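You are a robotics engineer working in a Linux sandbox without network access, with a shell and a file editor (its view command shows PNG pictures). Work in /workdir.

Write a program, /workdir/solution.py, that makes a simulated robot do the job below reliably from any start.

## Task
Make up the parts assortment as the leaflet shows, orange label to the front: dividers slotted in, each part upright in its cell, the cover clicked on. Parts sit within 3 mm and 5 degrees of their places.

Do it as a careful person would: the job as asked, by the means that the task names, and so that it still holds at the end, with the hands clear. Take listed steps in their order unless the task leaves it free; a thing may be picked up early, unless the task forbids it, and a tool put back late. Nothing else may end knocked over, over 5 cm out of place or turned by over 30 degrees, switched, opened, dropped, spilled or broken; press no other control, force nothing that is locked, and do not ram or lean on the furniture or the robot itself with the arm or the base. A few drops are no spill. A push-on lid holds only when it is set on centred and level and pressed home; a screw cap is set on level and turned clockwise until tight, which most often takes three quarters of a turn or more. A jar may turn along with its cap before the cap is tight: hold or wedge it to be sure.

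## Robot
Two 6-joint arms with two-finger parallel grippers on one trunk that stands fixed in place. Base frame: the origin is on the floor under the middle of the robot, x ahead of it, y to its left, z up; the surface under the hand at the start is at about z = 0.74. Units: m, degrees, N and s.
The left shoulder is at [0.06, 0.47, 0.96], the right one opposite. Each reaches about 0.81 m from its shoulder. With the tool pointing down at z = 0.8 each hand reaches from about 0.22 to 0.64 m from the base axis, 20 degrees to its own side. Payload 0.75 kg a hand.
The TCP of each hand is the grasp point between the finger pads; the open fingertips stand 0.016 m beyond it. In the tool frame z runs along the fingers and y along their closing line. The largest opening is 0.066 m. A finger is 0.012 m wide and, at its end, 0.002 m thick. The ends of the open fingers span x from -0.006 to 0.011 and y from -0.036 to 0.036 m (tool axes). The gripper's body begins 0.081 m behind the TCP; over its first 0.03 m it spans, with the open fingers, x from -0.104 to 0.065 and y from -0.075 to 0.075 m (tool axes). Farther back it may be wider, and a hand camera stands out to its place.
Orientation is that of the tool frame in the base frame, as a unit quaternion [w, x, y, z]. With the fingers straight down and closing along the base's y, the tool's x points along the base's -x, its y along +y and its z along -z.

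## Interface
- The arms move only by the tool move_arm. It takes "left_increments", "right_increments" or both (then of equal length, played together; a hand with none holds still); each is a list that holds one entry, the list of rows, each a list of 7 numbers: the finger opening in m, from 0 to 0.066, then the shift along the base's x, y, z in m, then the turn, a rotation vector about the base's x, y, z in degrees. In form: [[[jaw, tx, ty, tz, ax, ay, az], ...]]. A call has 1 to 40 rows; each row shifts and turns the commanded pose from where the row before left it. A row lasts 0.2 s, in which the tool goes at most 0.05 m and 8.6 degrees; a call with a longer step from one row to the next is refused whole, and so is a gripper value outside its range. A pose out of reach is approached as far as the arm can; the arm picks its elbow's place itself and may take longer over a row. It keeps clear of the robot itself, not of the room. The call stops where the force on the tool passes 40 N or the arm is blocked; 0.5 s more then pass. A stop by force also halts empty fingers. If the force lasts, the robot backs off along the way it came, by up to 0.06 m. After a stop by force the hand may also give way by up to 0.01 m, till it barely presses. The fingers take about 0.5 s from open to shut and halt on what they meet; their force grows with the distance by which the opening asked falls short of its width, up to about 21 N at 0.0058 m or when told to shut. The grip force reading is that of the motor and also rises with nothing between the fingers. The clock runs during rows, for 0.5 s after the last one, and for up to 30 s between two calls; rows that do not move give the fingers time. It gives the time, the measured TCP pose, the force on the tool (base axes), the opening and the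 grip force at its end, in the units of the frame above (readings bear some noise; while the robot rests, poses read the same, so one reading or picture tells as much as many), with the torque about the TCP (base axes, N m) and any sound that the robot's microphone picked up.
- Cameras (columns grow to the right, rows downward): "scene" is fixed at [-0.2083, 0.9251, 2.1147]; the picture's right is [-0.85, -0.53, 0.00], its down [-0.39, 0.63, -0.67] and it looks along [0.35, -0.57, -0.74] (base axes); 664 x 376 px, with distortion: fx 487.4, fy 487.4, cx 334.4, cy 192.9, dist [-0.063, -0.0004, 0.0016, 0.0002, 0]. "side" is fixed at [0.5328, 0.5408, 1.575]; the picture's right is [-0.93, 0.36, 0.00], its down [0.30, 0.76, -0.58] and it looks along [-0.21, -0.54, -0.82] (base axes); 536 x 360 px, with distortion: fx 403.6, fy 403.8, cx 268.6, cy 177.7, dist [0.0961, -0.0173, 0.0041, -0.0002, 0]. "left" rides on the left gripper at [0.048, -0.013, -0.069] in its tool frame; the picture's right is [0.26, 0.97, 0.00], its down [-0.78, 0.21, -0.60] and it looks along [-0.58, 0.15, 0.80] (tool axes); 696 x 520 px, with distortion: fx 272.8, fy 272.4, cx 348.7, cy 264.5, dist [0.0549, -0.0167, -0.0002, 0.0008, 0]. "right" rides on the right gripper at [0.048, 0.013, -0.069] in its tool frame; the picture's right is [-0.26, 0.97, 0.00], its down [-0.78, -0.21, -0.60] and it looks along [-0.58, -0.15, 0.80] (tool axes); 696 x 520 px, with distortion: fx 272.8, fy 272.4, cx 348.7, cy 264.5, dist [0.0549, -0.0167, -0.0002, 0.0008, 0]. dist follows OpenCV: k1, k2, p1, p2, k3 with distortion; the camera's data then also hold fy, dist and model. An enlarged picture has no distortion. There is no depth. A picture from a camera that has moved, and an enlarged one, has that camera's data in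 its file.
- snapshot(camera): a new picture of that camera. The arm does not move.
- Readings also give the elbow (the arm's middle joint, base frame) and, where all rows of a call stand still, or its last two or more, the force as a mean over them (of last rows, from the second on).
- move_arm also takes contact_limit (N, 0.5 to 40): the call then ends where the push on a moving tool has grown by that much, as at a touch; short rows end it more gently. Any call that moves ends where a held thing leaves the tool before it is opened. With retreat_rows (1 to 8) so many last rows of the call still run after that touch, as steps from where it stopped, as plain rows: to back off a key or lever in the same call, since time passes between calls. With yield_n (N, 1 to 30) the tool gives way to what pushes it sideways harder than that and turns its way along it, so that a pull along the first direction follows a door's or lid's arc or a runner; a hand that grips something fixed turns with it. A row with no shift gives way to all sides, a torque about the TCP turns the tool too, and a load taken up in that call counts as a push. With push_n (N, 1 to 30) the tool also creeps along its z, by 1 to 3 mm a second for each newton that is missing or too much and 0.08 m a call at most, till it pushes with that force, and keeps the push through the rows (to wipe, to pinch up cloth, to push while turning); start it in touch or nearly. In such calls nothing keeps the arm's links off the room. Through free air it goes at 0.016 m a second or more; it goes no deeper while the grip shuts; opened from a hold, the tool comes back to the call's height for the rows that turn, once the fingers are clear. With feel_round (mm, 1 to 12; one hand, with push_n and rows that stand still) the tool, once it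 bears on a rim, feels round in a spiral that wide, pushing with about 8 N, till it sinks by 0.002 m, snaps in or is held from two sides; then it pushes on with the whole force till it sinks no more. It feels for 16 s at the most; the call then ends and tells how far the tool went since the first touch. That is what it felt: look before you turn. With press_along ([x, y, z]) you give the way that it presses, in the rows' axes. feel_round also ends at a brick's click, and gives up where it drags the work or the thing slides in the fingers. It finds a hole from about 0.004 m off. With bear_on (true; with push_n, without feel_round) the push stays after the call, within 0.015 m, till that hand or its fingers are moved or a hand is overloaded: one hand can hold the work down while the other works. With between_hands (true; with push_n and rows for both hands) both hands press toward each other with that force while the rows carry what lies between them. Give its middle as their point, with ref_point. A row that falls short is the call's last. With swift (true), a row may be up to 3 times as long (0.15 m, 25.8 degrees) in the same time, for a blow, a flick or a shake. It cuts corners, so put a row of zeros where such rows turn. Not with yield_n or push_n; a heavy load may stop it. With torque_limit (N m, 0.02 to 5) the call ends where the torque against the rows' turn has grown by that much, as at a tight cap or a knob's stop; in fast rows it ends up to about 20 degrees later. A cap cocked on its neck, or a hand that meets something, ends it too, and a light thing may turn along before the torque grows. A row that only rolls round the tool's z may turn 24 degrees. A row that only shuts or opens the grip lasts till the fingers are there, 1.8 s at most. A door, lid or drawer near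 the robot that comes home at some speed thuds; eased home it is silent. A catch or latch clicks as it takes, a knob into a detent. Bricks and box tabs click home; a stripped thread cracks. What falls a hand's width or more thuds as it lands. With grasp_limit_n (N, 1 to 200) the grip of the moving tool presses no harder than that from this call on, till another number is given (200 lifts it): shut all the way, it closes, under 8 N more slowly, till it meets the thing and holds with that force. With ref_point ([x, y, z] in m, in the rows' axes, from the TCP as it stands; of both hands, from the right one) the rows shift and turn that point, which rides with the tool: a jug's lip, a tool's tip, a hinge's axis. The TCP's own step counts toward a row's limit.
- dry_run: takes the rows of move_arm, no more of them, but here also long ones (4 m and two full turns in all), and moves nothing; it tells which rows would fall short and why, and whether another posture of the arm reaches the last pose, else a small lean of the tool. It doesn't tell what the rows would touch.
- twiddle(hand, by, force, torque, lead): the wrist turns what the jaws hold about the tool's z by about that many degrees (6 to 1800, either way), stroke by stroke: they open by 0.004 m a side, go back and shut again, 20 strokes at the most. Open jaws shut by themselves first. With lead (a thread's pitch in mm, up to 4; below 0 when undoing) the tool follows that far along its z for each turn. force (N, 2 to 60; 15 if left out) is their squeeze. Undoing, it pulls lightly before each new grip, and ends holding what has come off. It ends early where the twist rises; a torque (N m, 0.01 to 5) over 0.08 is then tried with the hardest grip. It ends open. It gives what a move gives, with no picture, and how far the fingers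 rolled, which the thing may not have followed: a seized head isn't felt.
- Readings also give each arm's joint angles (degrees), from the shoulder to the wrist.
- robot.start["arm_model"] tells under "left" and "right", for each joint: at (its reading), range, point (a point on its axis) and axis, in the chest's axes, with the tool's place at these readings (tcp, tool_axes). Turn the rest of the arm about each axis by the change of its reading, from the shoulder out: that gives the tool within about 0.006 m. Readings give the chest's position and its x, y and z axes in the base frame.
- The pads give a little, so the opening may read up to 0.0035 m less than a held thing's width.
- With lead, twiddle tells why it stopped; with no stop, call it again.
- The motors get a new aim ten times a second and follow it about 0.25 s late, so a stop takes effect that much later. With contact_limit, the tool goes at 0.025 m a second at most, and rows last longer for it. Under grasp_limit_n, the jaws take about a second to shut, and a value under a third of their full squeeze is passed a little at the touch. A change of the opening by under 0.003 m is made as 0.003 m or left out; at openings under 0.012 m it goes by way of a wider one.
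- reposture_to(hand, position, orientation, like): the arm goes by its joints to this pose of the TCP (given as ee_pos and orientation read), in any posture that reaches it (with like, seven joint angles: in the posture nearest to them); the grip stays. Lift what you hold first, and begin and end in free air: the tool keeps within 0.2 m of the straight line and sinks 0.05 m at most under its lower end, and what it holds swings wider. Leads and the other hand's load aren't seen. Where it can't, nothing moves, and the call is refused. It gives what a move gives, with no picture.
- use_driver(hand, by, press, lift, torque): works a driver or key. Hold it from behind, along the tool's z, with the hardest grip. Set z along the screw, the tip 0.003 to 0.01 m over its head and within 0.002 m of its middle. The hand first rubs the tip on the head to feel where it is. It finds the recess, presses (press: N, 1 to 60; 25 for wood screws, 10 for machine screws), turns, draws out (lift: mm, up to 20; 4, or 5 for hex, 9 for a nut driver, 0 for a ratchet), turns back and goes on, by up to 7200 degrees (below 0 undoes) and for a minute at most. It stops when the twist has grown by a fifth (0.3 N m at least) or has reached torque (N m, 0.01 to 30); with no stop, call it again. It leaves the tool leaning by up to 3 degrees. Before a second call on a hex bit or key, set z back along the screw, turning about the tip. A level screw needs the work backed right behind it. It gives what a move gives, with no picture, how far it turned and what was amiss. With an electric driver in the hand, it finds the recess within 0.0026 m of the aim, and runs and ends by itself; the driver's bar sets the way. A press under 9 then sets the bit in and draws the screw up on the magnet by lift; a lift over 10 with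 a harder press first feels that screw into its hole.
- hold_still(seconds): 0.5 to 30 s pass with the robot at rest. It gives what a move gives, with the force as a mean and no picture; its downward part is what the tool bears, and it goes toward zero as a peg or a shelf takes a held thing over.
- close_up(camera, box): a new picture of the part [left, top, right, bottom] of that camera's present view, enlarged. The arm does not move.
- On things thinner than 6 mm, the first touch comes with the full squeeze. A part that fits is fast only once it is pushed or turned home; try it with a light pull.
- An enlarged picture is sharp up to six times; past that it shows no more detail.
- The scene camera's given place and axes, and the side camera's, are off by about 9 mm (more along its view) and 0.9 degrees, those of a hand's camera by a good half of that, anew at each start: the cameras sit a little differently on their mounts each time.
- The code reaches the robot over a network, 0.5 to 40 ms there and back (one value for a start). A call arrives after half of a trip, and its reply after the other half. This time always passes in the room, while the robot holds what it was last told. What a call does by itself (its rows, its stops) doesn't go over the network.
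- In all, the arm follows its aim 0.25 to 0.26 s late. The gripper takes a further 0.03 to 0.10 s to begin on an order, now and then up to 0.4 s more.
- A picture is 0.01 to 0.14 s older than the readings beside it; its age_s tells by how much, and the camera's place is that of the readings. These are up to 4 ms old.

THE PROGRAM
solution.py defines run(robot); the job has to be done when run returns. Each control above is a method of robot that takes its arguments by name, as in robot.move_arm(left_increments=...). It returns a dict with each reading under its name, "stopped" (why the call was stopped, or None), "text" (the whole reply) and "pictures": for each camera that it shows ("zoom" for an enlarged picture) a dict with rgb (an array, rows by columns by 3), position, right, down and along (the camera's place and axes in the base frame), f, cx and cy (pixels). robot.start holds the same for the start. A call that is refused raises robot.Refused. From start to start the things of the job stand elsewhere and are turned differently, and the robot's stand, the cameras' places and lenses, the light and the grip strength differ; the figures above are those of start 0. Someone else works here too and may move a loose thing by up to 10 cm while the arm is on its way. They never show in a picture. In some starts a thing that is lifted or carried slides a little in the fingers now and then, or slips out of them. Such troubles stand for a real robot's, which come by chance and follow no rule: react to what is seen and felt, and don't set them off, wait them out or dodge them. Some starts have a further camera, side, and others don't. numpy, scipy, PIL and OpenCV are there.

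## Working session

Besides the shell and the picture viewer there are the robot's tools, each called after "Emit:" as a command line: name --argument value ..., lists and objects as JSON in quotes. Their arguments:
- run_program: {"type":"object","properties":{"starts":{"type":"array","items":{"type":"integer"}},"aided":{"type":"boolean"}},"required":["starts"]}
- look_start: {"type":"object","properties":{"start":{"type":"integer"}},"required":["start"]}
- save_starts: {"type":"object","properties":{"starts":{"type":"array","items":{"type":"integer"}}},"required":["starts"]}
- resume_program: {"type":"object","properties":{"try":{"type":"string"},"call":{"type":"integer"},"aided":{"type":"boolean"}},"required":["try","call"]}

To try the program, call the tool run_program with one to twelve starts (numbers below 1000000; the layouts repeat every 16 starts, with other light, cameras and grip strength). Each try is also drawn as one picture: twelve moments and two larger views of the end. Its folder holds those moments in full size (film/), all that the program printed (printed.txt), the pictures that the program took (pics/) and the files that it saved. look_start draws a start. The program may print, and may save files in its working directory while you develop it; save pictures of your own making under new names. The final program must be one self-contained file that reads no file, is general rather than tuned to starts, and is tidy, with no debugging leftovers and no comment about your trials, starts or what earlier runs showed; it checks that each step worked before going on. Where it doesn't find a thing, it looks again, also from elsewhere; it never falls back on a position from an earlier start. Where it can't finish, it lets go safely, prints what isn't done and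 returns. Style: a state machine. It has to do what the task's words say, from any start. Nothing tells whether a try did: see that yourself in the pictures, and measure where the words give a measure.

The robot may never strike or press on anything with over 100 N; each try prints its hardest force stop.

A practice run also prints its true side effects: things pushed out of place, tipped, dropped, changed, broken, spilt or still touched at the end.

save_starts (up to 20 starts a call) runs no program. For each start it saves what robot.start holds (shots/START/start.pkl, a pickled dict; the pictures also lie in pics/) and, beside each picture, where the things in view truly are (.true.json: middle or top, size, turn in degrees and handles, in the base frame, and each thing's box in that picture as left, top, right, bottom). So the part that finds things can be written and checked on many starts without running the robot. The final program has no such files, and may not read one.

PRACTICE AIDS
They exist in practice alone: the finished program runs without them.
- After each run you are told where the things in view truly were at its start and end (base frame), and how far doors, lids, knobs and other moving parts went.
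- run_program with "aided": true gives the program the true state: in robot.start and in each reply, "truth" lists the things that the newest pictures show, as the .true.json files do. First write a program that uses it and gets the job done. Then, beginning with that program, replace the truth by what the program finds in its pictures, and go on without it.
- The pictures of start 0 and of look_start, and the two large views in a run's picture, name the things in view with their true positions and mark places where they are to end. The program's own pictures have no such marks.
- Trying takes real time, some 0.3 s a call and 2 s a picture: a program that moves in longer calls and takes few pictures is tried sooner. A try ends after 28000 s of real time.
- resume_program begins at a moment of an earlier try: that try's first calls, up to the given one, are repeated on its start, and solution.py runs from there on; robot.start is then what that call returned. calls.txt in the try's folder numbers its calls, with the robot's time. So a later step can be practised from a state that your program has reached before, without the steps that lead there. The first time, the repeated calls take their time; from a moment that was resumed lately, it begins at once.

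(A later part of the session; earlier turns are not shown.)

```bash
cd /workdir; cat src/50* src/70*
```

```text
# ----------------------------------------------------------------------------------------------- hand

ERRORS = 15  # six joint offsets, the shift of the arm's foot and the twist of the camera on its mount


class Hand(Drive):
    """An arm with its gripper and camera, in true poses: the readings corrected by the calibrated errors."""

    def __init__(self, robot, side):
        super().__init__(robot, side)
        self.lens = robot.start["pictures"][side]
        self.drawn_mount = inverse(self.tool_reading(robot.start)) @ View(self.lens).camera
        self.errors = np.zeros(ERRORS)
        self.load, self.hold = None, None  # the thing in the fingers and its pose in the tool frame

    @property
    def mount(self):
        return moved(self.drawn_mount, self.errors[9:])

    def tool_at(self, joints):
        return shifted(self.chain.forward(joints + np.degrees(self.errors[:6])), self.errors[6:9])

    def joints_for(self, tool):
        return self.chain.solve(shifted(tool, -self.errors[6:9])) - np.degrees(self.errors[:6])

    @property
    def tool(self):
        return self.tool_at(self.joints)

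    @property
    def width(self):
        return self.read("grip_width")

    @property
    def fingers(self):
        return Shape(finger_solids(self.width)), self.tool

    def margin(self, tools):
        """Degrees by which the joints stay within their comfortable ranges at these poses."""
        joints = self.joints_for(tools)
        return np.minimum(joints - JOINT_LOW, JOINT_HIGH - joints).min(axis=-1)

    def effort(self, tools, least=4):
        """How awkward it is to reach these poses from above; infinite where it can't be done."""
        margin = np.minimum(self.margin(tools), self.margin(lifted(tools, 0.07)))
        twisted = np.sum((self.joints_for(tools)[..., 3::2] / (130, 170)) ** 2, axis=-1)
        return np.where(margin > least, (np.maximum(14 - margin, 0) / 9) ** 2 + twisted, np.inf)

    def error_twists(self, joints, origin):
        """How each of the errors displaces a thing that the camera sees at origin."""
        frames, tool = self.chain.frames(joints + np.degrees(self.errors[:6])), self.tool_at(joints)
        axes = np.array([F[:3, k] for F, k in zip(frames, JOINT_AXES)] + list(tool[:3, :3].T))
        pivots = np.array([F[:3, 3] + self.errors[6:9] for F in frames] + [(tool @ self.mount)[:3, 3]] * 3)
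        turns = np.c_[np.cross(axes, origin - pivots), axes].T
        return np.c_[turns[:, :6], np.eye(6, 3), np.eye(6, 3) @ tool[:3, :3], turns[:, 6:]]

    def line(self, *goals, step=0.02, **options):
        """Moves along straight lines through the goals."""
        path, start = [], self.tool
        for goal in goals:
            twist = twist_between(start, goal)
            count = int(max(np.linalg.norm(twist[:3]) / step, np.linalg.norm(twist[3:]) / (5 * step))) + 1
            path += [self.joints_for(moved(start, twist * k / count)) for k in range(1, count + 1)]
            start = goal
        stopped = self.follow(path, **options)
        if self.load:
            self.load.T = self.tool @ self.hold
        return stopped

    def travel(self, goal, height):
        """Rises to the height, swings over by the joints and sinks to the goal."""
        start = self.tool
        above = [lifted(T, max(0.0, height - T[2, 3])) for T in (start, goal)]
        first, last = (self.chain.solve(T) for T in above)
        count = int(np.max(np.abs(last - first) / (3.5, 3.5, 5, 7, 7, 7))) + 1
        swing = [self.chain.forward(first + (last - first) * k / count) for k in range(1, count)]
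        swing = [lifted(T, max(0.0, height - T[2, 3])) for T in swing]
        return self.line(above[0], *swing, above[1], goal, step=0.036)

    def settle(self, goal, good, tries=6):
        """Goes to the goal again and again until the miss, a twist, is good."""
        for _ in range(tries):
            if good(twist_between(self.tool, goal)):
                return True
            if self.line(goal):
                return False
        return good(twist_between(self.tool, goal))

    def facing(self, target, away, yaw, pitch, above=15):
        """The tool pose that shows the target from so far away, so many degrees above the picture's middle."""
        camera = pose(rotation=tool_axes(yaw, pitch)) @ self.mount
        ray = camera[:3, :3] @ turn(0, above) @ UP
        return pose(np.asarray(target) - away * ray - camera[:3, 3], tool_axes(yaw, pitch))

    def picture(self, points=None):
        """A new view, enlarged round the points if they are given."""
        if points is None:
            picture = self.robot.snapshot(camera=self.side)["pictures"][self.side]
        else:
            picture = self.robot.close_up(camera=self.side, box=self.box_round(points))["pictures"]["zoom"]
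        view = View(picture)
        view.joints = self.chain.solve(view.camera @ inverse(self.drawn_mount))
        return self.placed(view)

    def placed(self, view):
        """Gives a view its camera's true pose and the fingers that hide part of it."""
        tool = self.tool_at(view.joints)
        view.camera, view.fingers = tool @ self.mount, (Shape(finger_solids(self.width)), tool)
        return view

    def box_round(self, points):
        local = apply(inverse(self.tool @ self.mount), points)
        flat = local[:, :2] / np.maximum(local[:, 2:], 0.01)
        square = np.minimum(np.sum(flat ** 2, axis=1, keepdims=True), 2.0)
        flat *= 1 + self.lens["dist"][0] * square + self.lens["dist"][1] * square ** 2
        size = np.array(self.lens["rgb"].shape[1::-1])
        pixels = np.clip(flat * self.lens["f"] + (self.lens["cx"], self.lens["cy"]), 0, size)
        span = size * np.clip(np.max(np.ptp(pixels, axis=0) / size) * 1.1, 1 / 6, 1)
        corner = np.clip((pixels.min(axis=0) + pixels.max(axis=0) - span) / 2, 0, size - span)
        return [int(value) for value in (*corner, *(corner + span))]


class Calibration:
    """Joint offsets and camera mounts of both hands, from sightings of the resting case and of the fingers.

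    The unknowns are the errors of each hand, then x, y and yaw of each place that the case has had.
    """
    PRIOR = np.r_[np.radians([0.8, 0.8, 0.8, 2.8, 2.8, 2.8]), 0.008, 0.008, 0.003, [0.004] * 3, np.radians([0.45] * 3)]
    LOOSE = spread(shift=0.0004, tilt=0.1)

    def __init__(self, hands):
        self.hands, self.places, self.sightings = hands, [], []
        self.covariance = np.diag(np.tile(self.PRIOR, len(hands)) ** 2)

    def jacobian(self, hand, view, place, origin):
        J, first = np.zeros((6, len(self.covariance))), ERRORS * self.hands.index(hand)
        J[:, first:first + ERRORS] = hand.error_twists(view.joints, origin)
        if place is None:
            J[:, first:first + 9] = 0
        else:
            J[(0, 1, 5), ERRORS * len(self.hands) + 3 * place + np.arange(3)] = -1
        return J

    def expected(self, hand, view, place):
        return hand.tool_at(view.joints) if place is None else self.places[place]

    def new_place(self, T):
        """Notes roughly where the case stands from now on."""
        self.places.append(standing(T[0, 3], T[1, 3], yaw_of(T)))
        self.covariance = block_diag(self.covariance, np.diag([0.01, 0.01, 0.06]) ** 2)

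    def measure(self, hand, views, place):
        """Fits the case at one of its places, or the fingers for None."""
        views = [hand.placed(view) for view in views]
        guess = self.expected(hand, views[0], place)
        J = self.jacobian(hand, views[0], place, guess[:3, 3])
        shape, others = (views[0].fingers[0], []) if place is None else (CASE, [views[0].fingers])
        fit = Fit(views, shape, guess, 1.5 * J @ self.covariance @ J.T + self.LOOSE, others)
        return dict(hand=hand, views=views, place=place, score=fit.score, seen=inverse(views[0].camera) @ fit.T,
                    weight=np.linalg.solve(np.eye(6) + fit.weight @ self.LOOSE, fit.weight))

    def add(self, hand, views, place, least):
        sighting = self.measure(hand, views, place)
        if sighting["score"] >= least:
            self.sightings.append(sighting)
            self.solve()
        return sighting["score"] >= least

    def revise(self):
        """Measures all sightings again with what is known by now."""
        again = [self.measure(old["hand"], old["views"], old["place"]) for old in self.sightings]
        self.sightings = [max(pair, key=lambda sighting: sighting["score"]) for pair in zip(again, self.sightings)]
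        self.solve()

    def solve(self):
        count = ERRORS * len(self.hands)
        prior = 1 / np.r_[np.tile(self.PRIOR, len(self.hands)), np.ones(3 * len(self.places))] ** 2
        for tolerance in (1e6, 1e4, 100, 20, 12, 12):
            errors = np.r_[np.concatenate([hand.errors for hand in self.hands]), np.zeros(3 * len(self.places))]
            normal, pull = np.diag(prior), -prior * errors
            for s in self.sightings:
                hand, view = s["hand"], s["views"][0]
                seen = hand.tool_at(view.joints) @ hand.mount @ s["seen"]
                miss = twist_between(seen, self.expected(hand, view, s["place"]))
                J = self.jacobian(hand, view, s["place"], seen[:3, 3])
                weight = s["weight"] / (1 + miss @ s["weight"] @ miss / tolerance)
                normal, pull = normal + J.T @ weight @ J, pull + J.T @ weight @ miss
            self.covariance = np.linalg.inv(normal)
            step = self.covariance @ pull
            for hand, change in zip(self.hands, step[:count].reshape(-1, ERRORS)):
                hand.errors += change
            self.places = [moved(T, np.r_[x, y, 0, 0, 0, a]) for T, (x, y, a) in zip(self.places, step[count:].reshape(-1, 3))]


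# ----------------------------------------------------------------------------------------------- eyes

WORK_AREA = (0.18, 0.82, -0.54, 0.58)
LOOKOUTS = [(0.29, 0.10, 1.0, -25), (0.28, 0.36, 1.0, -15), (0.5, 0.22, 0.98, -15), (0.42, 0.08, 0.94, -50),
            (0.52, 0.42, 0.95, -15), (0.36, 0.24, 0.93, 10), (0.33, 0.42, 0.92, -60)]
HOME = LOOKOUTS[1]


def lookout(hand, spot):
    """The tool pose for one of the lookouts, which are written for the left hand."""
    x, y, z, yaw = spot
    side = np.sign(hand.chain.shoulder[1])
    return pose((x, side * y, z), tool_axes(side * yaw, 0))


class Eyes:
    """Finds and measures things with the hand cameras, and keeps the bench up to date."""

    def __init__(self, bench):
        self.bench = bench

    def vantage(self, hand, target, away, yaw=None, above=15, least_pitch=0):
        """A pose from which the hand sees the target, looking towards yaw or else outward; None if out of reach."""
        yaw = np.degrees(np.arctan2(*(target - hand.chain.shoulder)[1::-1])) if yaw is None else yaw
        poses = (hand.facing(target, away, yaw, pitch, above) for pitch in range(least_pitch, 50, 3))
        return next((T for T in poses if hand.margin(T) > 3 and T[2, 3] > TABLE_Z + 0.1), None)

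    def fit(self, view, thing, guess, doubt, but=None, more=()):
        shape, members = self.bench.assembly(thing, but=but)
        others = self.bench.others(*members)
        fit = Fit([view, *more], shape, guess, doubt, others)
        fit.colour, fit.visible = colour_match(view, shape, fit.T, others)
        fit.good = fit.score > 0.68 or fit.score > (0.45 if thing.kind == "divider" else 0.55) and fit.colour > 0.3
        return fit

    def close_view(self, hand, thing, T, margin=0.012):
        return hand.picture(apply(T, block(*np.ravel([thing.shape.low - margin, thing.shape.high + margin], order="F"))))

    def measure(self, hand, thing, slide=0.004, spin=2.0, but=None):
        """Measures a thing again near its known place. Returns whether it is there."""
        if thing.kind in ("case", "stand"):
            view = hand.picture()
        else:
            view = self.close_view(hand, thing, thing.T)
        doubt = spread(0.0008, 0.6, slide, spin) if thing.base else spread(0.002, 0.4, slide, spin)
        guess = thing.T if thing.base or tilt_of(thing.T) > 3 else standing(*thing.T[:2, 3], yaw_of(thing.T))
        fit = self.fit(view, thing, guess, doubt * (1, 1, 1, 1, 1, 1 if thing.period else 1e-3), but)
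        if fit.good:
            self.bench.relocate(thing, fit.T)
        return fit.good

    def look_at(self, hand, thing, **doubts):
        """Measures a thing and what it rests on, and looks round for it if it has been moved."""
        for target, options in [(thing.base, dict(but=thing))] * bool(thing.base) + [(thing, doubts)]:
            if not self.measure(hand, target, **options):
                target.found = False
                return False
        return True

    def side_view(self, helper):
        """The other hand's picture of the case, with its camera placed so that the case is where it is known to be."""
        case = self.bench.case
        view = self.close_view(helper, case, lifted(case.T, 0.015), margin=0.02)
        fit = self.fit(view, case, case.T, spread(0.003, 0.5))
        view.camera = case.T @ inverse(fit.T) @ view.camera
        return [view] if fit.good else []

    def measure_load(self, hand, side_views=()):
        """Measures how the thing lies in the fingers. Returns whether it is seen there."""
        thing, tool = hand.load, hand.tool
        views, lever, fits = [*side_views, self.close_view(hand, thing, tool @ hand.hold)], np.eye(6), []
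        lever[:3, 3:] = np.cross(np.eye(3), (tool @ hand.hold)[:3, 3] - apply(tool, PAD)).T
        for slip, swing in ((0.0015, 1.5), (0.006, 10)):
            about_pads = spread_in(tool, (slip, 0.0007, slip), (0.6, swing, swing if thing.kind == "part" else 0.6))
            fits.append(self.fit(views[0], thing, tool @ hand.hold, lever @ about_pads @ lever.T, more=views[1:]))
        fit = fits[1] if fits[1].score > fits[0].score + 0.03 else fits[0]
        if fit.good:
            thing.T, hand.hold = fit.T, inverse(tool) @ fit.T
        return fit.good

    def scan(self, hand, things):
        """Looks for things from where the hand is."""
        view, hints = hand.picture(), []
        for thing in things:
            shape = self.bench.assembly(thing, ("divider", "part"))[0]
            attitudes = [standing(0, 0, yaw) for yaw in range(0, thing.period or 1, 30 if thing.kind == "part" else 15)]
            hints += [(score + (thing.kind in ("case", "stand")), thing, T)
                      for score, T in suggestions(view, shape, attitudes, WORK_AREA, most=4) if score > 0.32]
        for _, thing, T in sorted(hints, key=lambda hint: -hint[0]):
            middle = apply(T, thing.shape.middle)
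            taken = any(other.body.clearance(apply(inverse(other.T), [np.r_[middle[:2], other.middle[2]]]))[0] < 0.008
                        or np.linalg.norm(other.middle - middle) < 0.8 * other.body.radius
                        for other in self.bench.known(*self.bench.resting_on(thing)))
            if not thing.found and not taken:
                self.confirm(hand, thing, T)

    def confirm(self, hand, thing, hint):
        """Takes a close look at a place where the thing's colours were seen."""
        view = self.close_view(hand, thing, hint, margin=0.025)
        yaws = {"part": range(0, thing.period or 1, 30), "case": (0, 90)}.get(thing.kind, (0,))
        doubt = spread(0.002, 0.4, 0.005 if thing.kind == "part" else 0.008, 10 if thing.kind == "part" else 6)
        fit = max((self.fit(view, thing, hint @ standing(0, 0, yaw, 0), doubt) for yaw in yaws), key=lambda fit: fit.score)
        least = {"part": (0.55, 0.38), "cover": (0.55, 0.52)}.get(thing.kind, (0.62, 0.38))
        if fit.visible > 0.55 and fit.score > least[0] and fit.score * fit.colour > least[1]:
            turns = fit.T @ thing.turns if thing.kind == "case" else [fit.T]
            self.bench.relocate(thing, min(turns, key=lambda T: abs(wrap(yaw_of(T) - yaw_of(thing.T)))))

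    def note_table_edge(self, view):
        """Notes the nearest x at which the table is seen."""
        x = np.arange(0.12, 0.5, 0.004)
        pixels = view.pixels(np.stack(np.meshgrid(x, np.arange(-0.2, 0.2, 0.01), TABLE_Z), axis=-1)[:, :, 0])
        blue = blueness(view.sample(pixels, view.tints)) * view.shows(pixels) * (view.sample(pixels, view.hidden) == 0)
        edge = x[np.argmax(np.r_[blue.mean(axis=0)[:-1] > 0.4, True])]
        self.bench.edge = min(edge, self.bench.edge or edge)

    def label_shows(self, hand, case):
        """Whether the label is seen where it would be with the case at this pose; None if that is hidden."""
        view = hand.picture(apply(case, LABEL.points))
        others = self.bench.others()
        T = case @ pose((0, -0.0005, 0))
        match, visible = colour_match(view, LABEL, T, others, lambda tones, _: np.clip(tones[:, 1] / 0.2 - 0.5, 0, 1))
        return None if visible < 0.4 or 0.15 < match < 0.35 else match > 0.25
```

```bash
cd /workdir; cat src/60* hook.py; cat brief.sh lg.sh sub.py build.sh
```

```text
# ---------------------------------------------------------------------------------------------- bench

Plan = collections.namedtuple("Plan", "cost hand thing grip goal")
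FRONT = -90  # the case's yaw with its label towards the robot


class Bench:
    """What is known of the table and the things on it, and the planning of grips and ways."""

    def __init__(self, hands):
        self.hands, self.steps, self.case = hands, leaflet(), empty_case()
        self.stand, self.cover = Thing("stand", "stand", STAND, 360), self.steps[-1]
        self.things = [self.case, self.stand] + self.steps
        self.edge = None
        for thing, groove in zip(self.steps, GROOVES):
            thing.T, thing.base = self.stand.T @ groove, self.stand

    @property
    def free_hands(self):
        return [hand for hand in self.hands if not hand.load]

    def known(self, *but):
        return [thing for thing in self.things if thing.found and thing not in but]

    def resting_on(self, base):
        return [thing for thing in self.things if thing.base is base]

    def relocate(self, thing, T):
        """Notes a new pose of a thing, and of all that rests on it."""
        for load in self.resting_on(thing):
            load.T, load.found = T @ inverse(thing.T) @ load.T, True
        thing.T, thing.found = T, True

    def assembly(self, base, kinds=("divider",), but=None):
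        """One shape for a thing and those of these kinds that rest on it, and the list of them all."""
        loads = [thing for thing in self.resting_on(base) if thing.kind in kinds and thing is not but]
        solids = [solid for load in loads for solid in placed_solids(load.solids, inverse(base.T) @ load.T)]
        return Shape(base.solids + solids) if loads else base.shape, [base] + loads

    def others(self, *but):
        """All that can hide something in a picture."""
        return [(thing.shape, thing.T) for thing in self.known(*but)] + [hand.fingers for hand in self.hands] + [(DECK, pose())]

    def cloud(self, *but):
        return np.concatenate([apply(thing.T, thing.body.cloud) for thing in self.known(*but)])

    def top(self, thing):
        return apply(thing.T, thing.body.points)[:, 2].max()

    def height_between(self, A, B, reach, *but):
        """The top of the highest thing within reach of the way from A to B."""
        way = np.linspace(A[:2, 3], B[:2, 3], 20)
        floor = DECK.high[2] + 0.015 if way[:, 0].min() < DECK.high[0] + reach - 0.05 else TABLE_Z
        return max([floor] + [self.top(thing) for thing in self.known(*but)
                                if np.linalg.norm(way - thing.middle[:2], axis=1).min() < reach + thing.body.radius])

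    @staticmethod
    def gap(tool, opening, cloud):
        """How far the gripper stays from the cloud, the robot's own deck and, but for its fingertips, the table."""
        gripper = gripper_shape(round(min(opening, OPEN), 3))
        near = cloud[np.abs(cloud - tool[:3, 3]).max(axis=1) < 0.16]
        x, _, z = apply(tool, gripper.points).T
        above = z - TABLE_Z + np.where(gripper.points[:, 2] > 0, 0.004, -0.005)
        return min(above.min(), np.maximum(x - DECK.high[0], z - DECK.high[2]).min() - 0.012, gripper.clearance(apply(inverse(tool), near)).min(initial=1.0))

    def crowding(self, tool, opening, cloud):
        gap = self.gap(tool, opening, cloud)
        return (max(0.009 - gap, 0) / 0.005) ** 2 if gap > 0.001 else np.inf

    def plan(self, thing, goal, start=None):
        """The best hand and grip for taking a thing from its place to the goal, or None."""
        start, cloud, best = thing.T if start is None else start, self.cloud(thing), None
        cloud = cloud[np.min([np.linalg.norm(cloud - T[:3, 3], axis=1) for T in (start, goal)], axis=0) < 0.2]
        goals, known = goal @ thing.turns, {}

        def crowding(tool, opening):
            key = tuple(tool[:3].round(4).ravel() + 0.0)
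            if key not in known:
                known[key] = self.crowding(tool, opening, cloud)
            return known[key]

        for hand in self.free_hands:
            takes, puts = start @ thing.grips, goals[:, None] @ thing.grips
            costs = hand.effort(takes) + hand.effort(puts) + thing.costs
            for turned, grip in zip(*np.unravel_index(np.argsort(costs, axis=None), costs.shape)):
                cost = costs[turned, grip]
                if cost >= (best.cost if best else 20):
                    break
                cost += crowding(takes[grip], thing.widths[grip] + 0.01) + crowding(puts[turned, grip], thing.widths[grip] + 0.006)
                if cost < (best.cost if best else 20):
                    best = Plan(cost, hand, thing, grip, goals[turned])
        return best

    def plan_held(self, hand, goal):
        """The best way to turn the thing in a hand for setting it down at the goal, or None."""
        thing, goals, cloud = hand.load, goal @ hand.load.turns, self.cloud(hand.load)
        tools = goals @ inverse(hand.hold)
        costs = [effort + self.crowding(tool, hand.width + 0.007, cloud) if np.isfinite(effort) else np.inf
                 for tool, effort in zip(tools, hand.effort(tools, least=-4))]
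        return Plan(min(costs), hand, thing, None, goals[np.argmin(costs)]) if np.isfinite(min(costs)) else None

    def plan_down(self, hand):
        """The best way to set the thing in a hand down on a free spot, or None."""
        for spot in self.free_spots(hand.load, []):
            plans = [self.plan_held(hand, standing(*spot, yaw)) for yaw in range(0, hand.load.period or 1, 30)]
            if any(plans):
                return min(filter(None, plans), key=lambda plan: plan.cost)
        return None

    def free_spots(self, thing, avoid):
        """Free places on the table, away from the poses of the case in `avoid`, handiest first."""
        cloud = cKDTree(np.concatenate([self.cloud(thing)[:, :2]] + [apply(T, CASE.cloud[::8])[:, :2] for T in avoid]))
        spots = np.array(list(itertools.product(np.arange(self.edge + 0.06, 0.58, 0.02), np.arange(-0.46, 0.47, 0.02))))
        room = cloud.query(spots)[0] - thing.body.radius
        reach = np.linalg.norm(spots - self.hands[0].chain.shoulder[:2], axis=1)
        costs = np.abs(reach - 0.4) / 0.1 + np.maximum(0.05 - room, 0) / 0.015 + np.linalg.norm(spots - thing.middle[:2], axis=1) / 0.4
        return [spots[k] for k in np.argsort(costs) if room[k] > 0.02]

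    def plan_aside(self, thing, avoid, then=None):
        """The best plan for setting a thing down on a free spot, from where it can go on to the pose `then`."""
        plans = []
        for spot in self.free_spots(thing, avoid):
            if not any(np.isfinite(hand.effort(standing(*spot) @ thing.grips)).any()
                       and np.isfinite(hand.effort(thing.T @ thing.grips)).any() for hand in self.hands):
                continue
            for yaw in range(0, thing.period or 1, 45):
                first = self.plan(thing, standing(*spot, yaw))
                second = first and (self.plan(thing, then, start=first.goal) if then is not None else first._replace(cost=0))
                plans += [first._replace(cost=first.cost + second.cost)] if second else []
            if plans and (min(plan.cost for plan in plans) < 2.5 or len(plans) > 12):
                break
        return min(plans, key=lambda plan: plan.cost, default=None)

    def strain(self, case, things):
        """How hard it is to put each of the things into the case at this pose, with the hand that is next to it."""
        costs = []
        for thing in things:
            hand = self.hands[0] if thing.kind == "part" else min(self.hands, key=lambda hand: abs(hand.chain.shoulder[1] - thing.T[1, 3]))
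            costs.append(min(8.0, np.min(hand.effort(case @ thing.seat @ thing.grips) + thing.costs)))
        return np.array(costs)

    def route(self, things):
        """The poses by which the case best slides to a place for working on the things, and the parts in its way."""
        start, load = self.case.T, self.resting_on(self.case)
        parts = [thing for thing in self.known(*load) if thing.kind == "part"]
        fixed = self.cloud(self.case, *parts, *load)[::3]
        points = np.concatenate([[thing.middle for thing in parts] + [np.zeros(3)], fixed[np.abs(fixed[:, 1]) < 0.35]])
        spin = wrap(FRONT - yaw_of(start))
        share = np.linspace(0, 1, 31)
        early, late = np.minimum(2 * share, 1), np.maximum(2 * share - 1, 0)
        routes = []
        for x, y in itertools.product(max(self.edge + 0.095, 0.335) + np.arange(0, 0.09, 0.02), np.arange(-0.06, 0.09, 0.015)):
            strains = self.strain(standing(x, y, FRONT), things)
            for angle in (spin, spin - 360 * np.sign(spin))[:1 + (abs(spin) > 140)]:
                for slid, turned in ((share, share), (early, late), (late, early))[:1 + 2 * (abs(spin) > 15)]:
                    path = [standing(*(start[:2, 3] + a * ((x, y) - start[:2, 3])), yaw_of(start) + b * angle) for a, b in zip(slid, turned)]
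                    gaps = np.array([np.linalg.norm(np.maximum(np.abs(apply(inverse(T), points)[:, :2]) - CASE.high[:2], 0), axis=1)
                                     for T in path])
                    blocked = gaps[1:].min(axis=0) < np.minimum(np.r_[[0.036] * len(parts), [0.012] * (len(points) - len(parts))], gaps[0] - 0.001)
                    blocked[:len(parts)] |= gaps[-1, :len(parts)] < 0.03
                    cost = 3 * strains[0] + strains.sum() + 2 * blocked[:len(parts)].sum() + abs(angle) / 90 + (slid is not share)
                    if not blocked[len(parts):].any():
                        routes.append((cost, path, list(itertools.compress(parts, blocked))))
        return min(routes, key=lambda route: route[0], default=(0, None, None))[1:]

    def stroke(self, path):
        """The hand and grip that drag the case farthest along the path, and how far that is."""
        case, best = self.case, None
        load = self.resting_on(case)
        inside = np.concatenate([apply(thing.T, thing.body.cloud) for thing in load] + [np.zeros((1, 3))])
        outside = self.cloud(case, *load)
        for hand in self.free_hands:
            tools = np.array(path)[:, None] @ case.grips
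            efforts = hand.effort(tools)
            counts = np.cumprod(np.isfinite(efforts), axis=0).sum(axis=0)
            for grip in np.argsort(-counts):
                count = counts[grip]
                if count < 4 or best and -count / 4 > best[0].cost:
                    break
                cost = efforts[:count, grip].max() + 1.5 * case.costs[grip] + self.crowding(tools[0, grip], 0.012, inside) - count / 4
                cost += max(self.crowding(tool, 0.016, outside) for tool in tools[:count:3, grip]) if np.isfinite(cost) else 0
                if cost < (best[0].cost if best else np.inf):
                    best = Plan(cost, hand, case, grip, path[count - 1]), path[:count]
        return best or (None, None)
"""dev wrapper: logging round main.py"""
import sys; sys.path.insert(0,'/workdir')
import os
import main as M, numpy as np, pickle, cv2, time, traceback, functools, re
np.set_printoptions(precision=2,suppress=True,linewidth=200)
_log=open('log.txt','a'); os.makedirs('dbg',exist_ok=True)
S=dict(n=0,truth={},job=None,t0=time.time(),fit=0)
def L(*a): print(*a,file=_log,flush=True)
K=np.array([1e3,1e3,1e3,57.3,57.3,57.3])
def things(r): t=r.get('truth') or []; return t if isinstance(t,list) else t['things']
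class Spy:
    def __init__(s,robot): s._r=robot
    def __getattr__(s,k):
        f=getattr(s._r,k)
        if k in('start','Refused'): return f
        def call(**kw):
            r=f(**kw); S['n']+=1; S['last']=r
            if k in('move_arm',):
                side='left' if 'left_increments' in kw else 'right'; F=np.array(r[side+'_contact_force'])
                snd=[l for l in r['text'].split('\n') if re.search('sound|click|thud|heard|microphone',l)]
                if r['stopped'] or snd or 'out of reach' in r['text']: L('   !!',S['n'],r['stopped'],snd,'OOR' if 'out of reach' in r['text'] else '',F)
            return r
        return call
def ps(T): return '(%.1f %.1f %.1f y%.1f t%.1f)'%(*(T[:3,3]*1e3-(0,0,740)),M.yaw_of(T),M.tilt_of(T))
def overlay(view,shape,T,others):
    o=M.Outline(view,shape,T,list(others),800); im=view.rgb[:,:,::-1].copy()
    if len(o.points):
        pl,st=o.candidates(4); ok=(st*np.exp(-.5*(pl/1.5)**2)).max(1)
        for p,k in zip(o.pixels,ok): cv2.circle(im,(int(round(p[0]*16)),int(round(p[1]*16))),14,((0,255,0) if k>0.5 else (0,0,255)),-1,cv2.LINE_AA,4)
    return im
def install(verbose=True):
    fit0=M.Eyes.fit
    def fit(self,view,thing,guess,doubt,*a,**k):
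        f=fit0(self,view,thing,guess,doubt,*a,**k); S['fit']+=1; who=sys._getframe(1).f_code.co_name
        if who in('<genexpr>','confirm') and not f.good: return f
        L('   fit',S['n'],who,thing.name,'e%.2f c%.2f v%.2f n%d'%(f.score,f.colour,f.visible,f.points),'OK' if f.good else 'BAD',ps(f.T),'d',M.twist_between(guess,f.T)*K)
        name='dbg/%03d_%s'%(S['n'],thing.name.split()[0]); S['lastfit']=f
        cv2.imwrite(name+'.jpg',np.hstack([overlay(v,f.shape,f.T,f.others) for v in f.views]))
        if not f.good or os.path.exists('/workdir/SAVEALL'):
            pickle.dump(dict(rgb=view.rgb,f=view.focal[0],fy=view.focal[1],cx=view.centre[0],cy=view.centre[1],position=view.camera[:3,3],right=view.camera[:3,0],down=view.camera[:3,1],along=view.camera[:3,2],tool=view.fingers[1],width=2*(np.abs(view.fingers[0].points[:,1]).min()-0.0002),guess=guess,doubt=doubt,T=f.T,name=thing.name,who=who,world=[(t.name,t.T,t.found,t.base and t.base.name) for t in self.bench.things]),open(name+'.pkl','wb'))
        return f
    M.Eyes.fit=fit
    st0=M.Hand.settle
    def settle(self,goal,good,*a,**k):
        ms=[]
        def g(m): ms.append(m); return good(m)
        r=st0(self,goal,g,*a,**k); L('   settle',S['n'],r,' '.join('[%.1f %.1f %.1f|%.1f]'%tuple((m*K)[[0,1,2,5]]) for m in ms)); return r
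    M.Hand.settle=settle
    ln0=M.Hand.line
    def line(self,*goals,**k):
        r=ln0(self,*goals,**k)
        if k.get('free') is False or r: L('   line',S['n'],r,'miss',M.twist_between(self.tool,goals[-1])*K,'F',self.read('contact_force'),'w',self.width)
        return r
    M.Hand.line=line
    sj0=M.Hand.set_jaw
    def set_jaw(self,o,*a,**k):
        T=self.tool; r=sj0(self,o,*a,**k); L('   jaw',S['n'],'%.1f -> %.1f'%(o*1e3,self.width*1e3),'moved',(M.twist_between(T,self.tool)*K)[:3]); return r
    M.Hand.set_jaw=set_jaw
    so0=M.Job.stands_over
    def stands_over(self,th):
        r=so0(self,th); L('   over %.1f'%(r*1e3),'miss',M.twist_between(self.plan.goal,th.T)*K); return r
    M.Job.stands_over=stands_over
    def wrapstate(name):
        f=getattr(M.Job,name)
        @functools.wraps(f)
        def g(self,*a,**k):
            p=self.plan; S['job']=self
            if name in('pick','drag'): L(name.upper(),S['n'],'t%d'%(time.time()-S['t0']),p.thing.name,p.hand.side,'pitch %.0f'%(180-M.tilt_of(p.thing.T@p.thing.grips[p.grip])),'cost %.1f'%p.cost,ps(p.thing.T),'->',ps(p.goal))
            elif name not in('check','choose'): L(' '+name,S['n'],'t%d'%(time.time()-S['t0']))
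            r=f(self,*a,**k)
            if name=='check': L('  CHECK',a[1].name,a[1].seated,getattr(a[1],'miss',np.zeros(6))*K)
            if name=='calibrate':
                for h in self.hands: L('  cal',h.side,np.degrees(h.errors[:6]),h.errors[6:9]*1e3,h.errors[9:]*K,[round(float(s['score']),2) for s in self.calibration.sightings if s['hand'] is h])
            if name=='read_label': L('  case',ps(self.case.T),'edge',self.bench.edge)
            return r
        setattr(M.Job,name,g)
    for n in [n for n in vars(M.Job) if not n.startswith('_') and n not in('run','go','travel','other','stands_over','hover','missing','holds','let_go','fail','grasp','take_aim')]: wrapstate(n)
CELL={'silver':(-55,51),'red':(0,51),'yellow':(55,51),'green':(-55,0),'copper':(0,0),'pink':(55,0),'gold':(-55,-51),'cream':(0,-51),'fluted':(55,-51),'clear':(0,0)}
def verdict(robot):
    ts={}
    for cam in ('scene','left','right'):
        r=robot.snapshot(camera=cam); tt=things(r)
        if len(tt)>len(ts): ts=tt
    if not ts: return
    c=[t for t in ts if 'case' in t['name']][0]; C=M.standing(*c['centre'][:2],c['yaw']); out=['case %s %s'%(c['centre'],c['yaw'])]; worst=0
    for t in ts:
        k=t['name'].split()[0]; p=M.apply(M.inverse(C),t['centre'])[:2]*1e3
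        if k in('grey','divider'): continue
        w=CELL.get(k) or ((0,25.5*np.sign(p[1])) if k=='long' else (27.5*np.sign(p[0]),0)); e=np.linalg.norm(p-w)
        yaw=M.wrap(t['yaw']-c['yaw']-(90 if k=='short' else 0),180) if k in('silver','pink','yellow','gold','clear','long','short') else 0
        z=t['foot_top_z'][0]*1e3-740-(14 if k=='clear' else 4); bad=e>2.9 or abs(yaw)>4 or t['tilt']>3 or abs(z)>1.5; worst+=bad
        out.append('%s%s:%.1f/%d/%.0f/t%d'%('BAD ' if bad else '',k,e,yaw,z,t['tilt']))
    L('VERDICT','FAIL' if worst or len(ts)<16 or abs(M.wrap(c['yaw']+90))>10 else 'PASS',len(ts),*out)
def run(robot,entry=None):
    install()
    try: (entry or M.run)(Spy(robot))
    except Exception: L(traceback.format_exc()); print('CRASH')
    L('END',S['n'],'calls',S['fit'],'fits %.0fs real %.0fs cpu'%(time.time()-S['t0'],time.process_time()),S['job'] and S['job'].trouble)
    verdict(robot)
#!/bin/sh
for d in "$@"; do echo "== $d"; grep -E 'PICK|DRAG|CHECK|BAD|!!|lost|withdraw|search|give_up|END|VERDICT|Error|over ' $d/log.txt | grep -v '<genexpr>' | awk '{k=$0; if ($1=="fit" && $2==last) next; last=($1=="fit")?$2:""; print}' | sed 's/^ *//; s/ divider//; s/measure_load/load/; s/measure //; s/  */ /g; s/ (.*) -> (.*)//; s/ t[0-9]* / /; s/ pitch / p/; s/ cost / c/; s/ miss .*//; s/ d \[.*//' | cut -c1-420 | tr '\n' '|'; echo; done
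#!/bin/sh
# lg.sh run pattern-start [n]
sed -n "/$2/,\$p" runs/$1/log.txt | cut -c1-175 | sed 's/^ *//; s/ divider//; s/measure_load/load/; s/measure //; s/<genexpr>/conf/; s/  */ /g' | head -${3:-40}
def sub(f,a,b,n=1):
    f='/workdir/src/'+f if not f.startswith('hook') else '/workdir/'+f
    import glob; f=glob.glob(f+'*')[0]
    s=open(f).read(); assert a in s,(f,a); open(f,'w').write(s.replace(a,b) if n==0 else s.replace(a,b,n))
def between(f,a,b,new):
    import glob; f=glob.glob('/workdir/src/'+f+'*')[0]
    s=open(f).read(); i=s.index(a); j=s.index(b,i) if b else len(s); open(f,'w').write(s[:i]+new+s[j:])
#!/bin/sh
cd /workdir; cat src/*.py > main.py
```

```bash
cd /workdir; sh lg.sh 021_start3 'PICK.*orange' 110
```

```text
PICK 185 t260 orange right pitch 0 cost 1.9 (347.3 -264.6 3.8 y-76.4 t0.5) -> (338.8 -34.9 4.6 y177.9 t0.3)
fit 188 stand e0.95 c0.61 v0.76 n174 OK (335.9 -267.3 0.1 y-76.1 t0.5) d [ 4.63 1.19 0.09 0.25 -0.43 0.34]
fit 189 orange e0.85 c0.68 v0.64 n173 OK (352.4 -263.5 4.6 y-76.0 t0.5) d [ 0.5 -0.15 0.37 -0.25 -0.07 0.03]
fit 191 orange e0.77 c0.67 v0.45 n188 OK (352.6 -264.9 4.9 y-75.9 t0.4) d [ 0.26 -1.36 0.34 0.04 0.07 0.1 ]
settle 191 True [-0.1 -1.5 -1.5|-0.3]
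jaw 192 0.0 -> 1.8 moved [-0.51 0.29 0.09]
settle 193 True [0.0 0.0 35.0|0.0] [0.3 0.1 -2.2|0.4]
carry 193 t268
fit 195 case e0.85 c0.80 v0.33 n270 OK (339.4 -7.5 0.6 y-92.2 t0.5) d [-0.42 -0.09 0.62 -0.21 0.47 -0.09]
insert 195 t272
fit 198 case e0.85 c0.78 v0.30 n259 OK (339.5 -7.8 0.8 y-92.2 t0.5) d [ 0.14 -0.21 0.82 -0.2 0.5 -0. ]
fit 199 side_view case e0.76 c0.65 v0.89 n607 OK (339.2 -2.4 0.6 y-92.1 t0.4) d [-0.29 5.35 -0.25 0.23 -0.94 0.15]
fit 200 load orange e0.87 c0.58 v0.93 n229 OK (341.5 -35.2 29.6 y177.6 t1.7) d [ 3.32 -0.54 -0.69 -0.68 0.63 -0.11]
fit 200 load orange e0.87 c0.58 v0.93 n230 OK (341.9 -35.3 29.5 y177.5 t1.7) d [ 3.65 -0.62 -0.79 -0.75 0.63 -0.17]
settle 203 True [-3.4 -0.5 -1.6|0.2] [-2.0 1.1 4.7|0.2] [0.4 1.8 2.4|-0.0] [0.1 -0.4 1.4|0.1]
line 204 None miss [-0.43 -0.9 -4.88 -0.41 0.11 -0.27] F [-2.1, -0.9, 5.6] w 0.002
fit 205 case e0.84 c0.80 v0.32 n262 OK (339.4 -7.8 0.3 y-92.2 t0.5) d [-0.17 -0. 0.3 -0.13 0.48 0.05]
fit 206 side_view case e0.77 c0.62 v0.88 n585 OK (339.2 -2.5 0.5 y-92.1 t0.4) d [-0.21 5.3 0.22 0.17 -0.87 0.09]
fit 207 load orange e0.88 c0.52 v0.92 n223 OK (339.6 -34.5 20.9 y178.4 t1.4) d [ 0.62 -0.39 -0.9 -0.54 -1.78 0.3 ]
fit 207 load orange e0.88 c0.52 v0.92 n223 OK (339.6 -34.5 20.9 y178.4 t1.4) d [ 0.64 -0.4 -0.91 -0.55 -1.8 0.31]
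over 19.0 miss [ 1.26 0.72 16.53 -0.19 -1.86 0.53]
fit 209 case e0.86 c0.82 v0.37 n262 OK (339.0 -8.0 0.7 y-92.2 t0.4) d [-0.39 -0.21 0.72 -0.14 0.34 0.01]
fit 210 side_view case e0.77 c0.64 v0.90 n604 OK (338.4 -2.6 0.5 y-92.0 t0.4) d [-0.55 5.38 -0.22 0.21 -0.78 0.17]
fit 211 load orange e0.87 c0.61 v0.94 n243 OK (339.5 -33.2 33.7 y177.6 t0.5) d [ 0.45 0.26 0.72 -0.41 -0.65 -0.45]
fit 211 load orange e0.87 c0.61 v0.94 n244 OK (339.5 -33.2 33.7 y177.6 t0.5) d [ 0.48 0.26 0.73 -0.42 -0.66 -0.44]
settle 214 True [-1.1 -2.3 -5.9|0.2] [2.8 -1.5 -0.8|-0.3] [-0.8 -0.4 -1.1|0.1] [-0.2 -0.5 -0.7|0.1]
line 215 None miss [-1.46 -1.75 -7.64 -0.61 0.26 -0.04] F [1.0, 0.7, 12.3] w 0.0018
fit 216 case e0.86 c0.82 v0.33 n246 OK (338.8 -7.8 0.4 y-92.1 t0.5) d [-0.21 0.15 0.41 -0.16 0.46 0.02]
fit 217 side_view case e0.77 c0.65 v0.87 n583 OK (338.5 -2.5 0.4 y-92.0 t0.4) d [-0.21 5.31 0.04 0.23 -0.88 0.15]
fit 218 load orange e0.88 c0.56 v0.93 n234 OK (339.4 -33.6 24.4 y177.9 t1.2) d [-0.11 -0.17 -0.01 -0.26 1.07 0.05]
fit 218 load orange e0.88 c0.56 v0.93 n232 OK (339.4 -33.6 24.4 y177.9 t1.2) d [-0.12 -0.19 -0.03 -0.25 1.11 0.01]
over 20.9 miss [ 1.67 1.74 19.93 0.37 0.7 0.07]
fit 220 case e0.87 c0.81 v0.34 n256 OK (338.8 -7.8 0.8 y-92.1 t0.4) d [ 0.07 0.01 0.83 -0.15 0.4 -0. ]
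fit 221 side_view case e0.76 c0.65 v0.89 n599 OK (338.4 -2.5 0.6 y-92.0 t0.4) d [-0.48 5.28 -0.2 0.2 -0.81 0.09]
fit 222 load orange e0.88 c0.60 v0.93 n232 OK (338.3 -37.8 29.5 y178.1 t1.0) d [-0.21 0. 0.03 0. 0.35 0.14]
fit 222 load orange e0.88 c0.60 v0.93 n233 OK (338.3 -37.8 29.5 y178.1 t1.0) d [-0.18 -0.01 0.01 -0.02 0.35 0.13]
settle 225 True [-0.7 2.4 -1.6|-0.2] [-1.2 0.2 0.0|0.1] [0.3 -1.4 0.5|0.0] [-0.1 -0.1 0.2|-0.2]
line 226 None miss [-1.75 -2.05 -7.49 -0.65 0.51 -0.01] F [0.6, -0.8, 10.4] w 0.0018
fit 227 case e0.85 c0.82 v0.33 n252 OK (339.1 -7.9 0.5 y-92.1 t0.4) d [ 0.29 -0.09 0.46 -0.06 0.44 -0.01]
fit 228 side_view case e0.77 c0.64 v0.88 n586 OK (338.3 -2.5 0.1 y-92.0 t0.4) d [-0.83 5.4 -0.34 0.15 -0.82 0.16]
fit 229 load orange e0.88 c0.58 v0.93 n231 OK (339.8 -33.2 24.6 y177.9 t1.2) d [-0.08 -0.25 0.16 -0.09 1.25 0.02]
fit 229 load orange e0.88 c0.58 v0.93 n231 OK (339.8 -33.2 24.5 y177.9 t1.2) d [-0.06 -0.26 0.15 -0.09 1.28 -0. ]
over 21.0 miss [ 1.64 2.22 20.05 0.47 0.7 0.03]
fit 231 case e0.86 c0.81 v0.35 n262 OK (338.8 -8.1 0.7 y-92.2 t0.4) d [-0.34 -0.16 0.75 -0.14 0.39 -0.03]
fit 232 side_view case e0.76 c0.64 v0.90 n599 OK (338.1 -2.5 0.3 y-92.0 t0.4) d [-0.64 5.53 -0.45 0.21 -0.76 0.17]
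fit 233 load orange e0.88 c0.62 v0.93 n232 OK (338.4 -36.9 30.9 y177.7 t0.9) d [-0.29 -0.03 -0.21 0.01 0.19 -0.02]
fit 233 load orange e0.88 c0.62 v0.93 n232 OK (338.4 -36.9 30.9 y177.7 t0.9) d [-0.31 -0.05 -0.22 -0.03 0.19 -0.02]
settle 237 True [-0.7 1.2 -3.1|0.1] [-1.1 -0.9 -0.8|0.1] [-1.3 -1.5 -1.5|0.1] [-0.7 -0.9 -0.4|0.1] [-0.4 -0.5 0.4|0.1]
line 238 None miss [-0.65 -0.31 -5.92 -0.25 0.21 0.03] F [-1.7, -2.5, 8.2] w 0.0018
fit 239 case e0.83 c0.81 v0.33 n269 OK (338.9 -7.8 0.5 y-92.2 t0.4) d [ 0.11 0.3 0.51 -0.08 0.38 0.02]
fit 240 side_view case e0.77 c0.63 v0.87 n590 OK (338.2 -2.5 0.3 y-92.1 t0.4) d [-0.68 5.3 -0.19 0.15 -0.73 0.11]
fit 241 load orange e0.89 c0.54 v0.93 n221 OK (338.8 -34.9 21.3 y178.2 t1.3) d [ 0.25 0.17 -1.48 -0.2 -1.48 0.4 ]
fit 241 load orange e0.88 c0.54 v0.93 n221 OK (338.7 -34.9 21.2 y178.2 t1.3) d [ 0.21 0.17 -1.5 -0.18 -1.51 0.4 ]
over 18.9 miss [ 0.88 0.3 16.71 -0.01 -1.68 0.35]
fit 243 case e0.86 c0.81 v0.37 n258 OK (337.8 -8.0 0.9 y-92.2 t0.4) d [-1.05 -0.29 0.85 -0.13 0.39 -0.06]
fit 244 side_view case e0.77 c0.65 v0.90 n600 OK (337.1 -2.6 0.3 y-92.1 t0.4) d [-0.71 5.44 -0.56 0.23 -0.76 0.15]
fit 245 load orange e0.88 c0.61 v0.93 n239 OK (336.4 -36.3 33.7 y177.3 t0.6) d [ 0.15 -0.02 1.8 -0.12 -0.33 -0.35]
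fit 245 load orange e0.87 c0.61 v0.93 n246 OK (336.5 -36.3 33.7 y177.3 t0.7) d [ 0.25 -0.03 1.84 -0.1 -0.29 -0.37]
settle 247 True [0.4 0.6 -5.7|0.5] [0.1 -1.8 -0.2|-0.0] [0.4 0.1 0.0|-0.0]
line 248 None miss [ 0.22 -1.37 -7.23 -0.7 0.14 -0.05] F [0.5, 1.9, 12.5] w 0.0018
fit 249 case e0.86 c0.81 v0.34 n239 OK (337.9 -7.9 0.4 y-92.2 t0.3) d [ 0.03 0.11 0.36 -0.08 0.28 0.04]
fit 250 side_view case e0.78 c0.63 v0.88 n591 OK (337.3 -2.6 0.3 y-92.1 t0.4) d [-0.57 5.35 -0.11 0.18 -0.62 0.11]
fit 251 load orange e0.88 c0.58 v0.94 n236 OK (336.1 -33.6 23.9 y177.9 t1.5) d [-0.58 0.24 -0.28 0.16 1.12 0.03]
fit 251 load orange e0.88 c0.58 v0.94 n234 OK (336.0 -33.6 23.9 y177.9 t1.6) d [-0.6 0.24 -0.28 0.17 1.14 0.02]
over 20.9 miss [-0.77 1.85 19.47 0.81 1.09 0.04]
fit 253 case e0.87 c0.81 v0.34 n272 OK (337.8 -8.0 0.8 y-92.2 t0.4) d [-0.08 -0.04 0.79 -0.13 0.38 -0.03]
fit 254 side_view case e0.77 c0.65 v0.89 n595 OK (337.2 -2.7 0.2 y-92.1 t0.4) d [-0.58 5.32 -0.56 0.2 -0.75 0.1 ]
fit 255 load orange e0.87 c0.61 v0.93 n236 OK (336.8 -39.6 30.3 y177.8 t0.8) d [ 0.15 -0.22 0.34 0.09 0.28 -0.14]
fit 255 load orange e0.88 c0.61 v0.93 n236 OK (336.9 -39.6 30.2 y177.8 t0.8) d [ 0.27 -0.25 0.31 0.05 0.28 -0.15]
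settle 258 True [-0.2 4.0 -2.4|-0.0] [-1.7 0.4 -0.5|-0.0] [-1.4 -0.6 -1.6|0.1] [0.2 -0.5 0.4|-0.1]
line 259 None miss [-1.41 -3.2 -7.95 -0.76 0.49 0.07] F [-3.9, -6.1, 9.5] w 0.0018
fit 260 case e0.86 c0.80 v0.34 n271 OK (337.9 -8.0 0.8 y-92.2 t0.4) d [ 0.1 -0.01 0.78 -0.07 0.39 0.01]
fit 261 side_view case e0.76 c0.63 v0.88 n582 OK (337.4 -2.6 0.1 y-92.1 t0.4) d [-0.51 5.4 -0.64 0.14 -0.74 0.1 ]
fit 262 load orange e0.89 c0.59 v0.93 n231 OK (338.1 -31.9 24.9 y177.8 t1.3) d [-0.28 -0.05 0.06 -0.04 1.26 0.13]
fit 262 load orange e0.89 c0.59 v0.93 n233 OK (338.1 -31.9 24.9 y177.8 t1.3) d [-0.3 -0.06 0.04 -0.03 1.29 0.12]
over 21.1 miss [ 1.26 3.54 20.05 0.66 0.77 0.03]
withdraw 262 t351
carry 263 t353
fit 266 case e0.84 c0.80 v0.36 n339 OK (338.2 -8.2 0.7 y-92.2 t0.3) d [ 0.3 -0.2 0.69 -0.16 0.29 -0.05]
insert 266 t358
fit 269 case e0.84 c0.80 v0.33 n292 OK (338.0 -8.1 0.6 y-92.2 t0.4) d [-0.2 0.05 0.62 -0.08 0.35 0.03]
fit 270 side_view case e0.76 c0.64 v0.90 n603 OK (337.4 -2.7 0.6 y-92.1 t0.4) d [-0.63 5.43 -0.01 0.15 -0.76 0.15]
fit 271 load orange e0.87 c0.62 v0.94 n235 OK (335.6 -37.2 32.2 y177.6 t0.7) d [ 0.03 -0.07 -0.45 0.09 -0.29 -0.13]
fit 271 load orange e0.87 c0.62 v0.94 n235 OK (335.6 -37.2 32.2 y177.7 t0.7) d [ 0.04 -0.07 -0.46 0.09 -0.3 -0.13]
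settle 275 True [1.2 1.4 -4.6|0.1] [-0.9 1.4 2.5|-0.4] [1.1 0.4 1.1|0.3] [-0.3 1.4 0.4|-0.1] [-0.3 -0.7 -0.2|-0.0]
line 276 None miss [-0.69 -3.23 -7.64 -0.77 0.16 -0.28] F [-4.1, -5.5, 9.4] w 0.0018
fit 277 case e0.82 c0.80 v0.33 n292 OK (338.1 -7.9 0.4 y-92.2 t0.4) d [ 0.08 0.19 0.45 -0.06 0.38 0.02]
fit 278 side_view case e0.77 c0.63 v0.88 n585 OK (337.3 -2.6 0.7 y-92.1 t0.4) d [-0.73 5.32 0.22 0.13 -0.75 0.11]
fit 279 load orange e0.88 c0.59 v0.93 n232 OK (338.0 -32.0 24.5 y178.1 t1.3) d [ 0.27 0.05 0.14 -0.02 0.93 0.05]
fit 279 load orange e0.88 c0.59 v0.93 n234 OK (338.0 -32.0 24.4 y178.1 t1.3) d [ 0.32 0.04 0.13 -0.03 0.95 0.03]
over 21.0 miss [ 0.95 3.47 19.97 0.73 0.73 0.3 ]
fit 281 case e0.83 c0.79 v0.32 n298 OK (338.1 -8.1 0.5 y-92.2 t0.3) d [ 0.03 -0.11 0.51 -0.12 0.31 -0.03]
fit 282 side_view case e0.77 c0.64 v0.89 n603 OK (337.4 -2.7 0.7 y-92.1 t0.4) d [-0.69 5.39 0.2 0.19 -0.71 0.16]
fit 283 load orange e0.87 c0.61 v0.93 n236 OK (336.1 -35.9 31.4 y177.8 t0.7) d [-0.88 -0.42 -0.03 -0.09 0.17 0.11]
fit 283 load orange e0.88 c0.61 v0.93 n237 OK (335.9 -35.9 31.4 y177.8 t0.7) d [-1. -0.41 -0.01 -0.05 0.19 0.09]
settle 283 True [0.9 0.2 -3.8|-0.0]
line 284 None miss [-0.51 -1.67 -7.84 -0.52 0.3 -0.11] F [-1.7, -1.0, 8.9] w 0.0018
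fit 285 case e0.83 c0.79 v0.33 n293 OK (338.1 -7.9 0.7 y-92.2 t0.4) d [-0.01 0.19 0.71 -0.17 0.38 0.02]
fit 286 side_view case e0.76 c0.63 v0.87 n594 OK (337.6 -2.7 0.5 y-92.0 t0.4) d [-0.48 5.2 -0.18 0.22 -0.8 0.16]
fit 287 load orange e0.89 c0.59 v0.93 n232 OK (337.9 -33.1 24.7 y178.0 t1.2) d [0.18 0.51 0.31 0.02 1.13 0.1 ]
fit 287 load orange e0.89 c0.59 v0.93 n231 OK (338.0 -33.1 24.7 y178.0 t1.2) d [ 0.27 0.48 0.29 -0.01 1.16 0.08]
over 21.0 miss [ 0.84 2.23 19.93 0.59 0.75 0.19]
fit 289 case e0.83 c0.79 v0.30 n301 OK (338.0 -8.2 0.7 y-92.2 t0.4) d [-0.07 -0.35 0.69 -0.1 0.37 0. ]
fit 290 side_view case e0.77 c0.64 v0.90 n601 OK (337.4 -2.6 0.6 y-92.1 t0.4) d [-0.62 5.59 -0.06 0.16 -0.77 0.13]
fit 291 load orange e0.88 c0.61 v0.93 n239 OK (336.2 -37.8 30.2 y177.8 t0.8) d [-0.89 -0.53 -0.09 0.04 0.24 -0.16]
fit 291 load orange e0.88 c0.61 v0.93 n238 OK (336.0 -37.8 30.1 y177.7 t0.8) d [-1.06 -0.55 -0.11 0.05 0.26 -0.2 ]
settle 294 True [0.7 1.9 -2.4|0.0] [0.2 -0.8 -2.3|0.1] [0.9 -0.7 -0.6|0.2] [0.2 -0.3 -0.8|0.3]
line 295 None miss [-2. -3.63 -7.45 -0.94 0.72 -0.07] F [0.5, -0.1, 7.2] w 0.0018
fit 296 case e0.83 c0.80 v0.32 n287 OK (338.3 -7.6 0.5 y-92.2 t0.3) d [ 0.3 0.57 0.52 -0.02 0.34 0.03]
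fit 297 side_view case e0.76 c0.63 v0.88 n585 OK (337.4 -2.5 0.7 y-92.0 t0.4) d [-0.93 5.16 0.2 0.1 -0.72 0.14]
```

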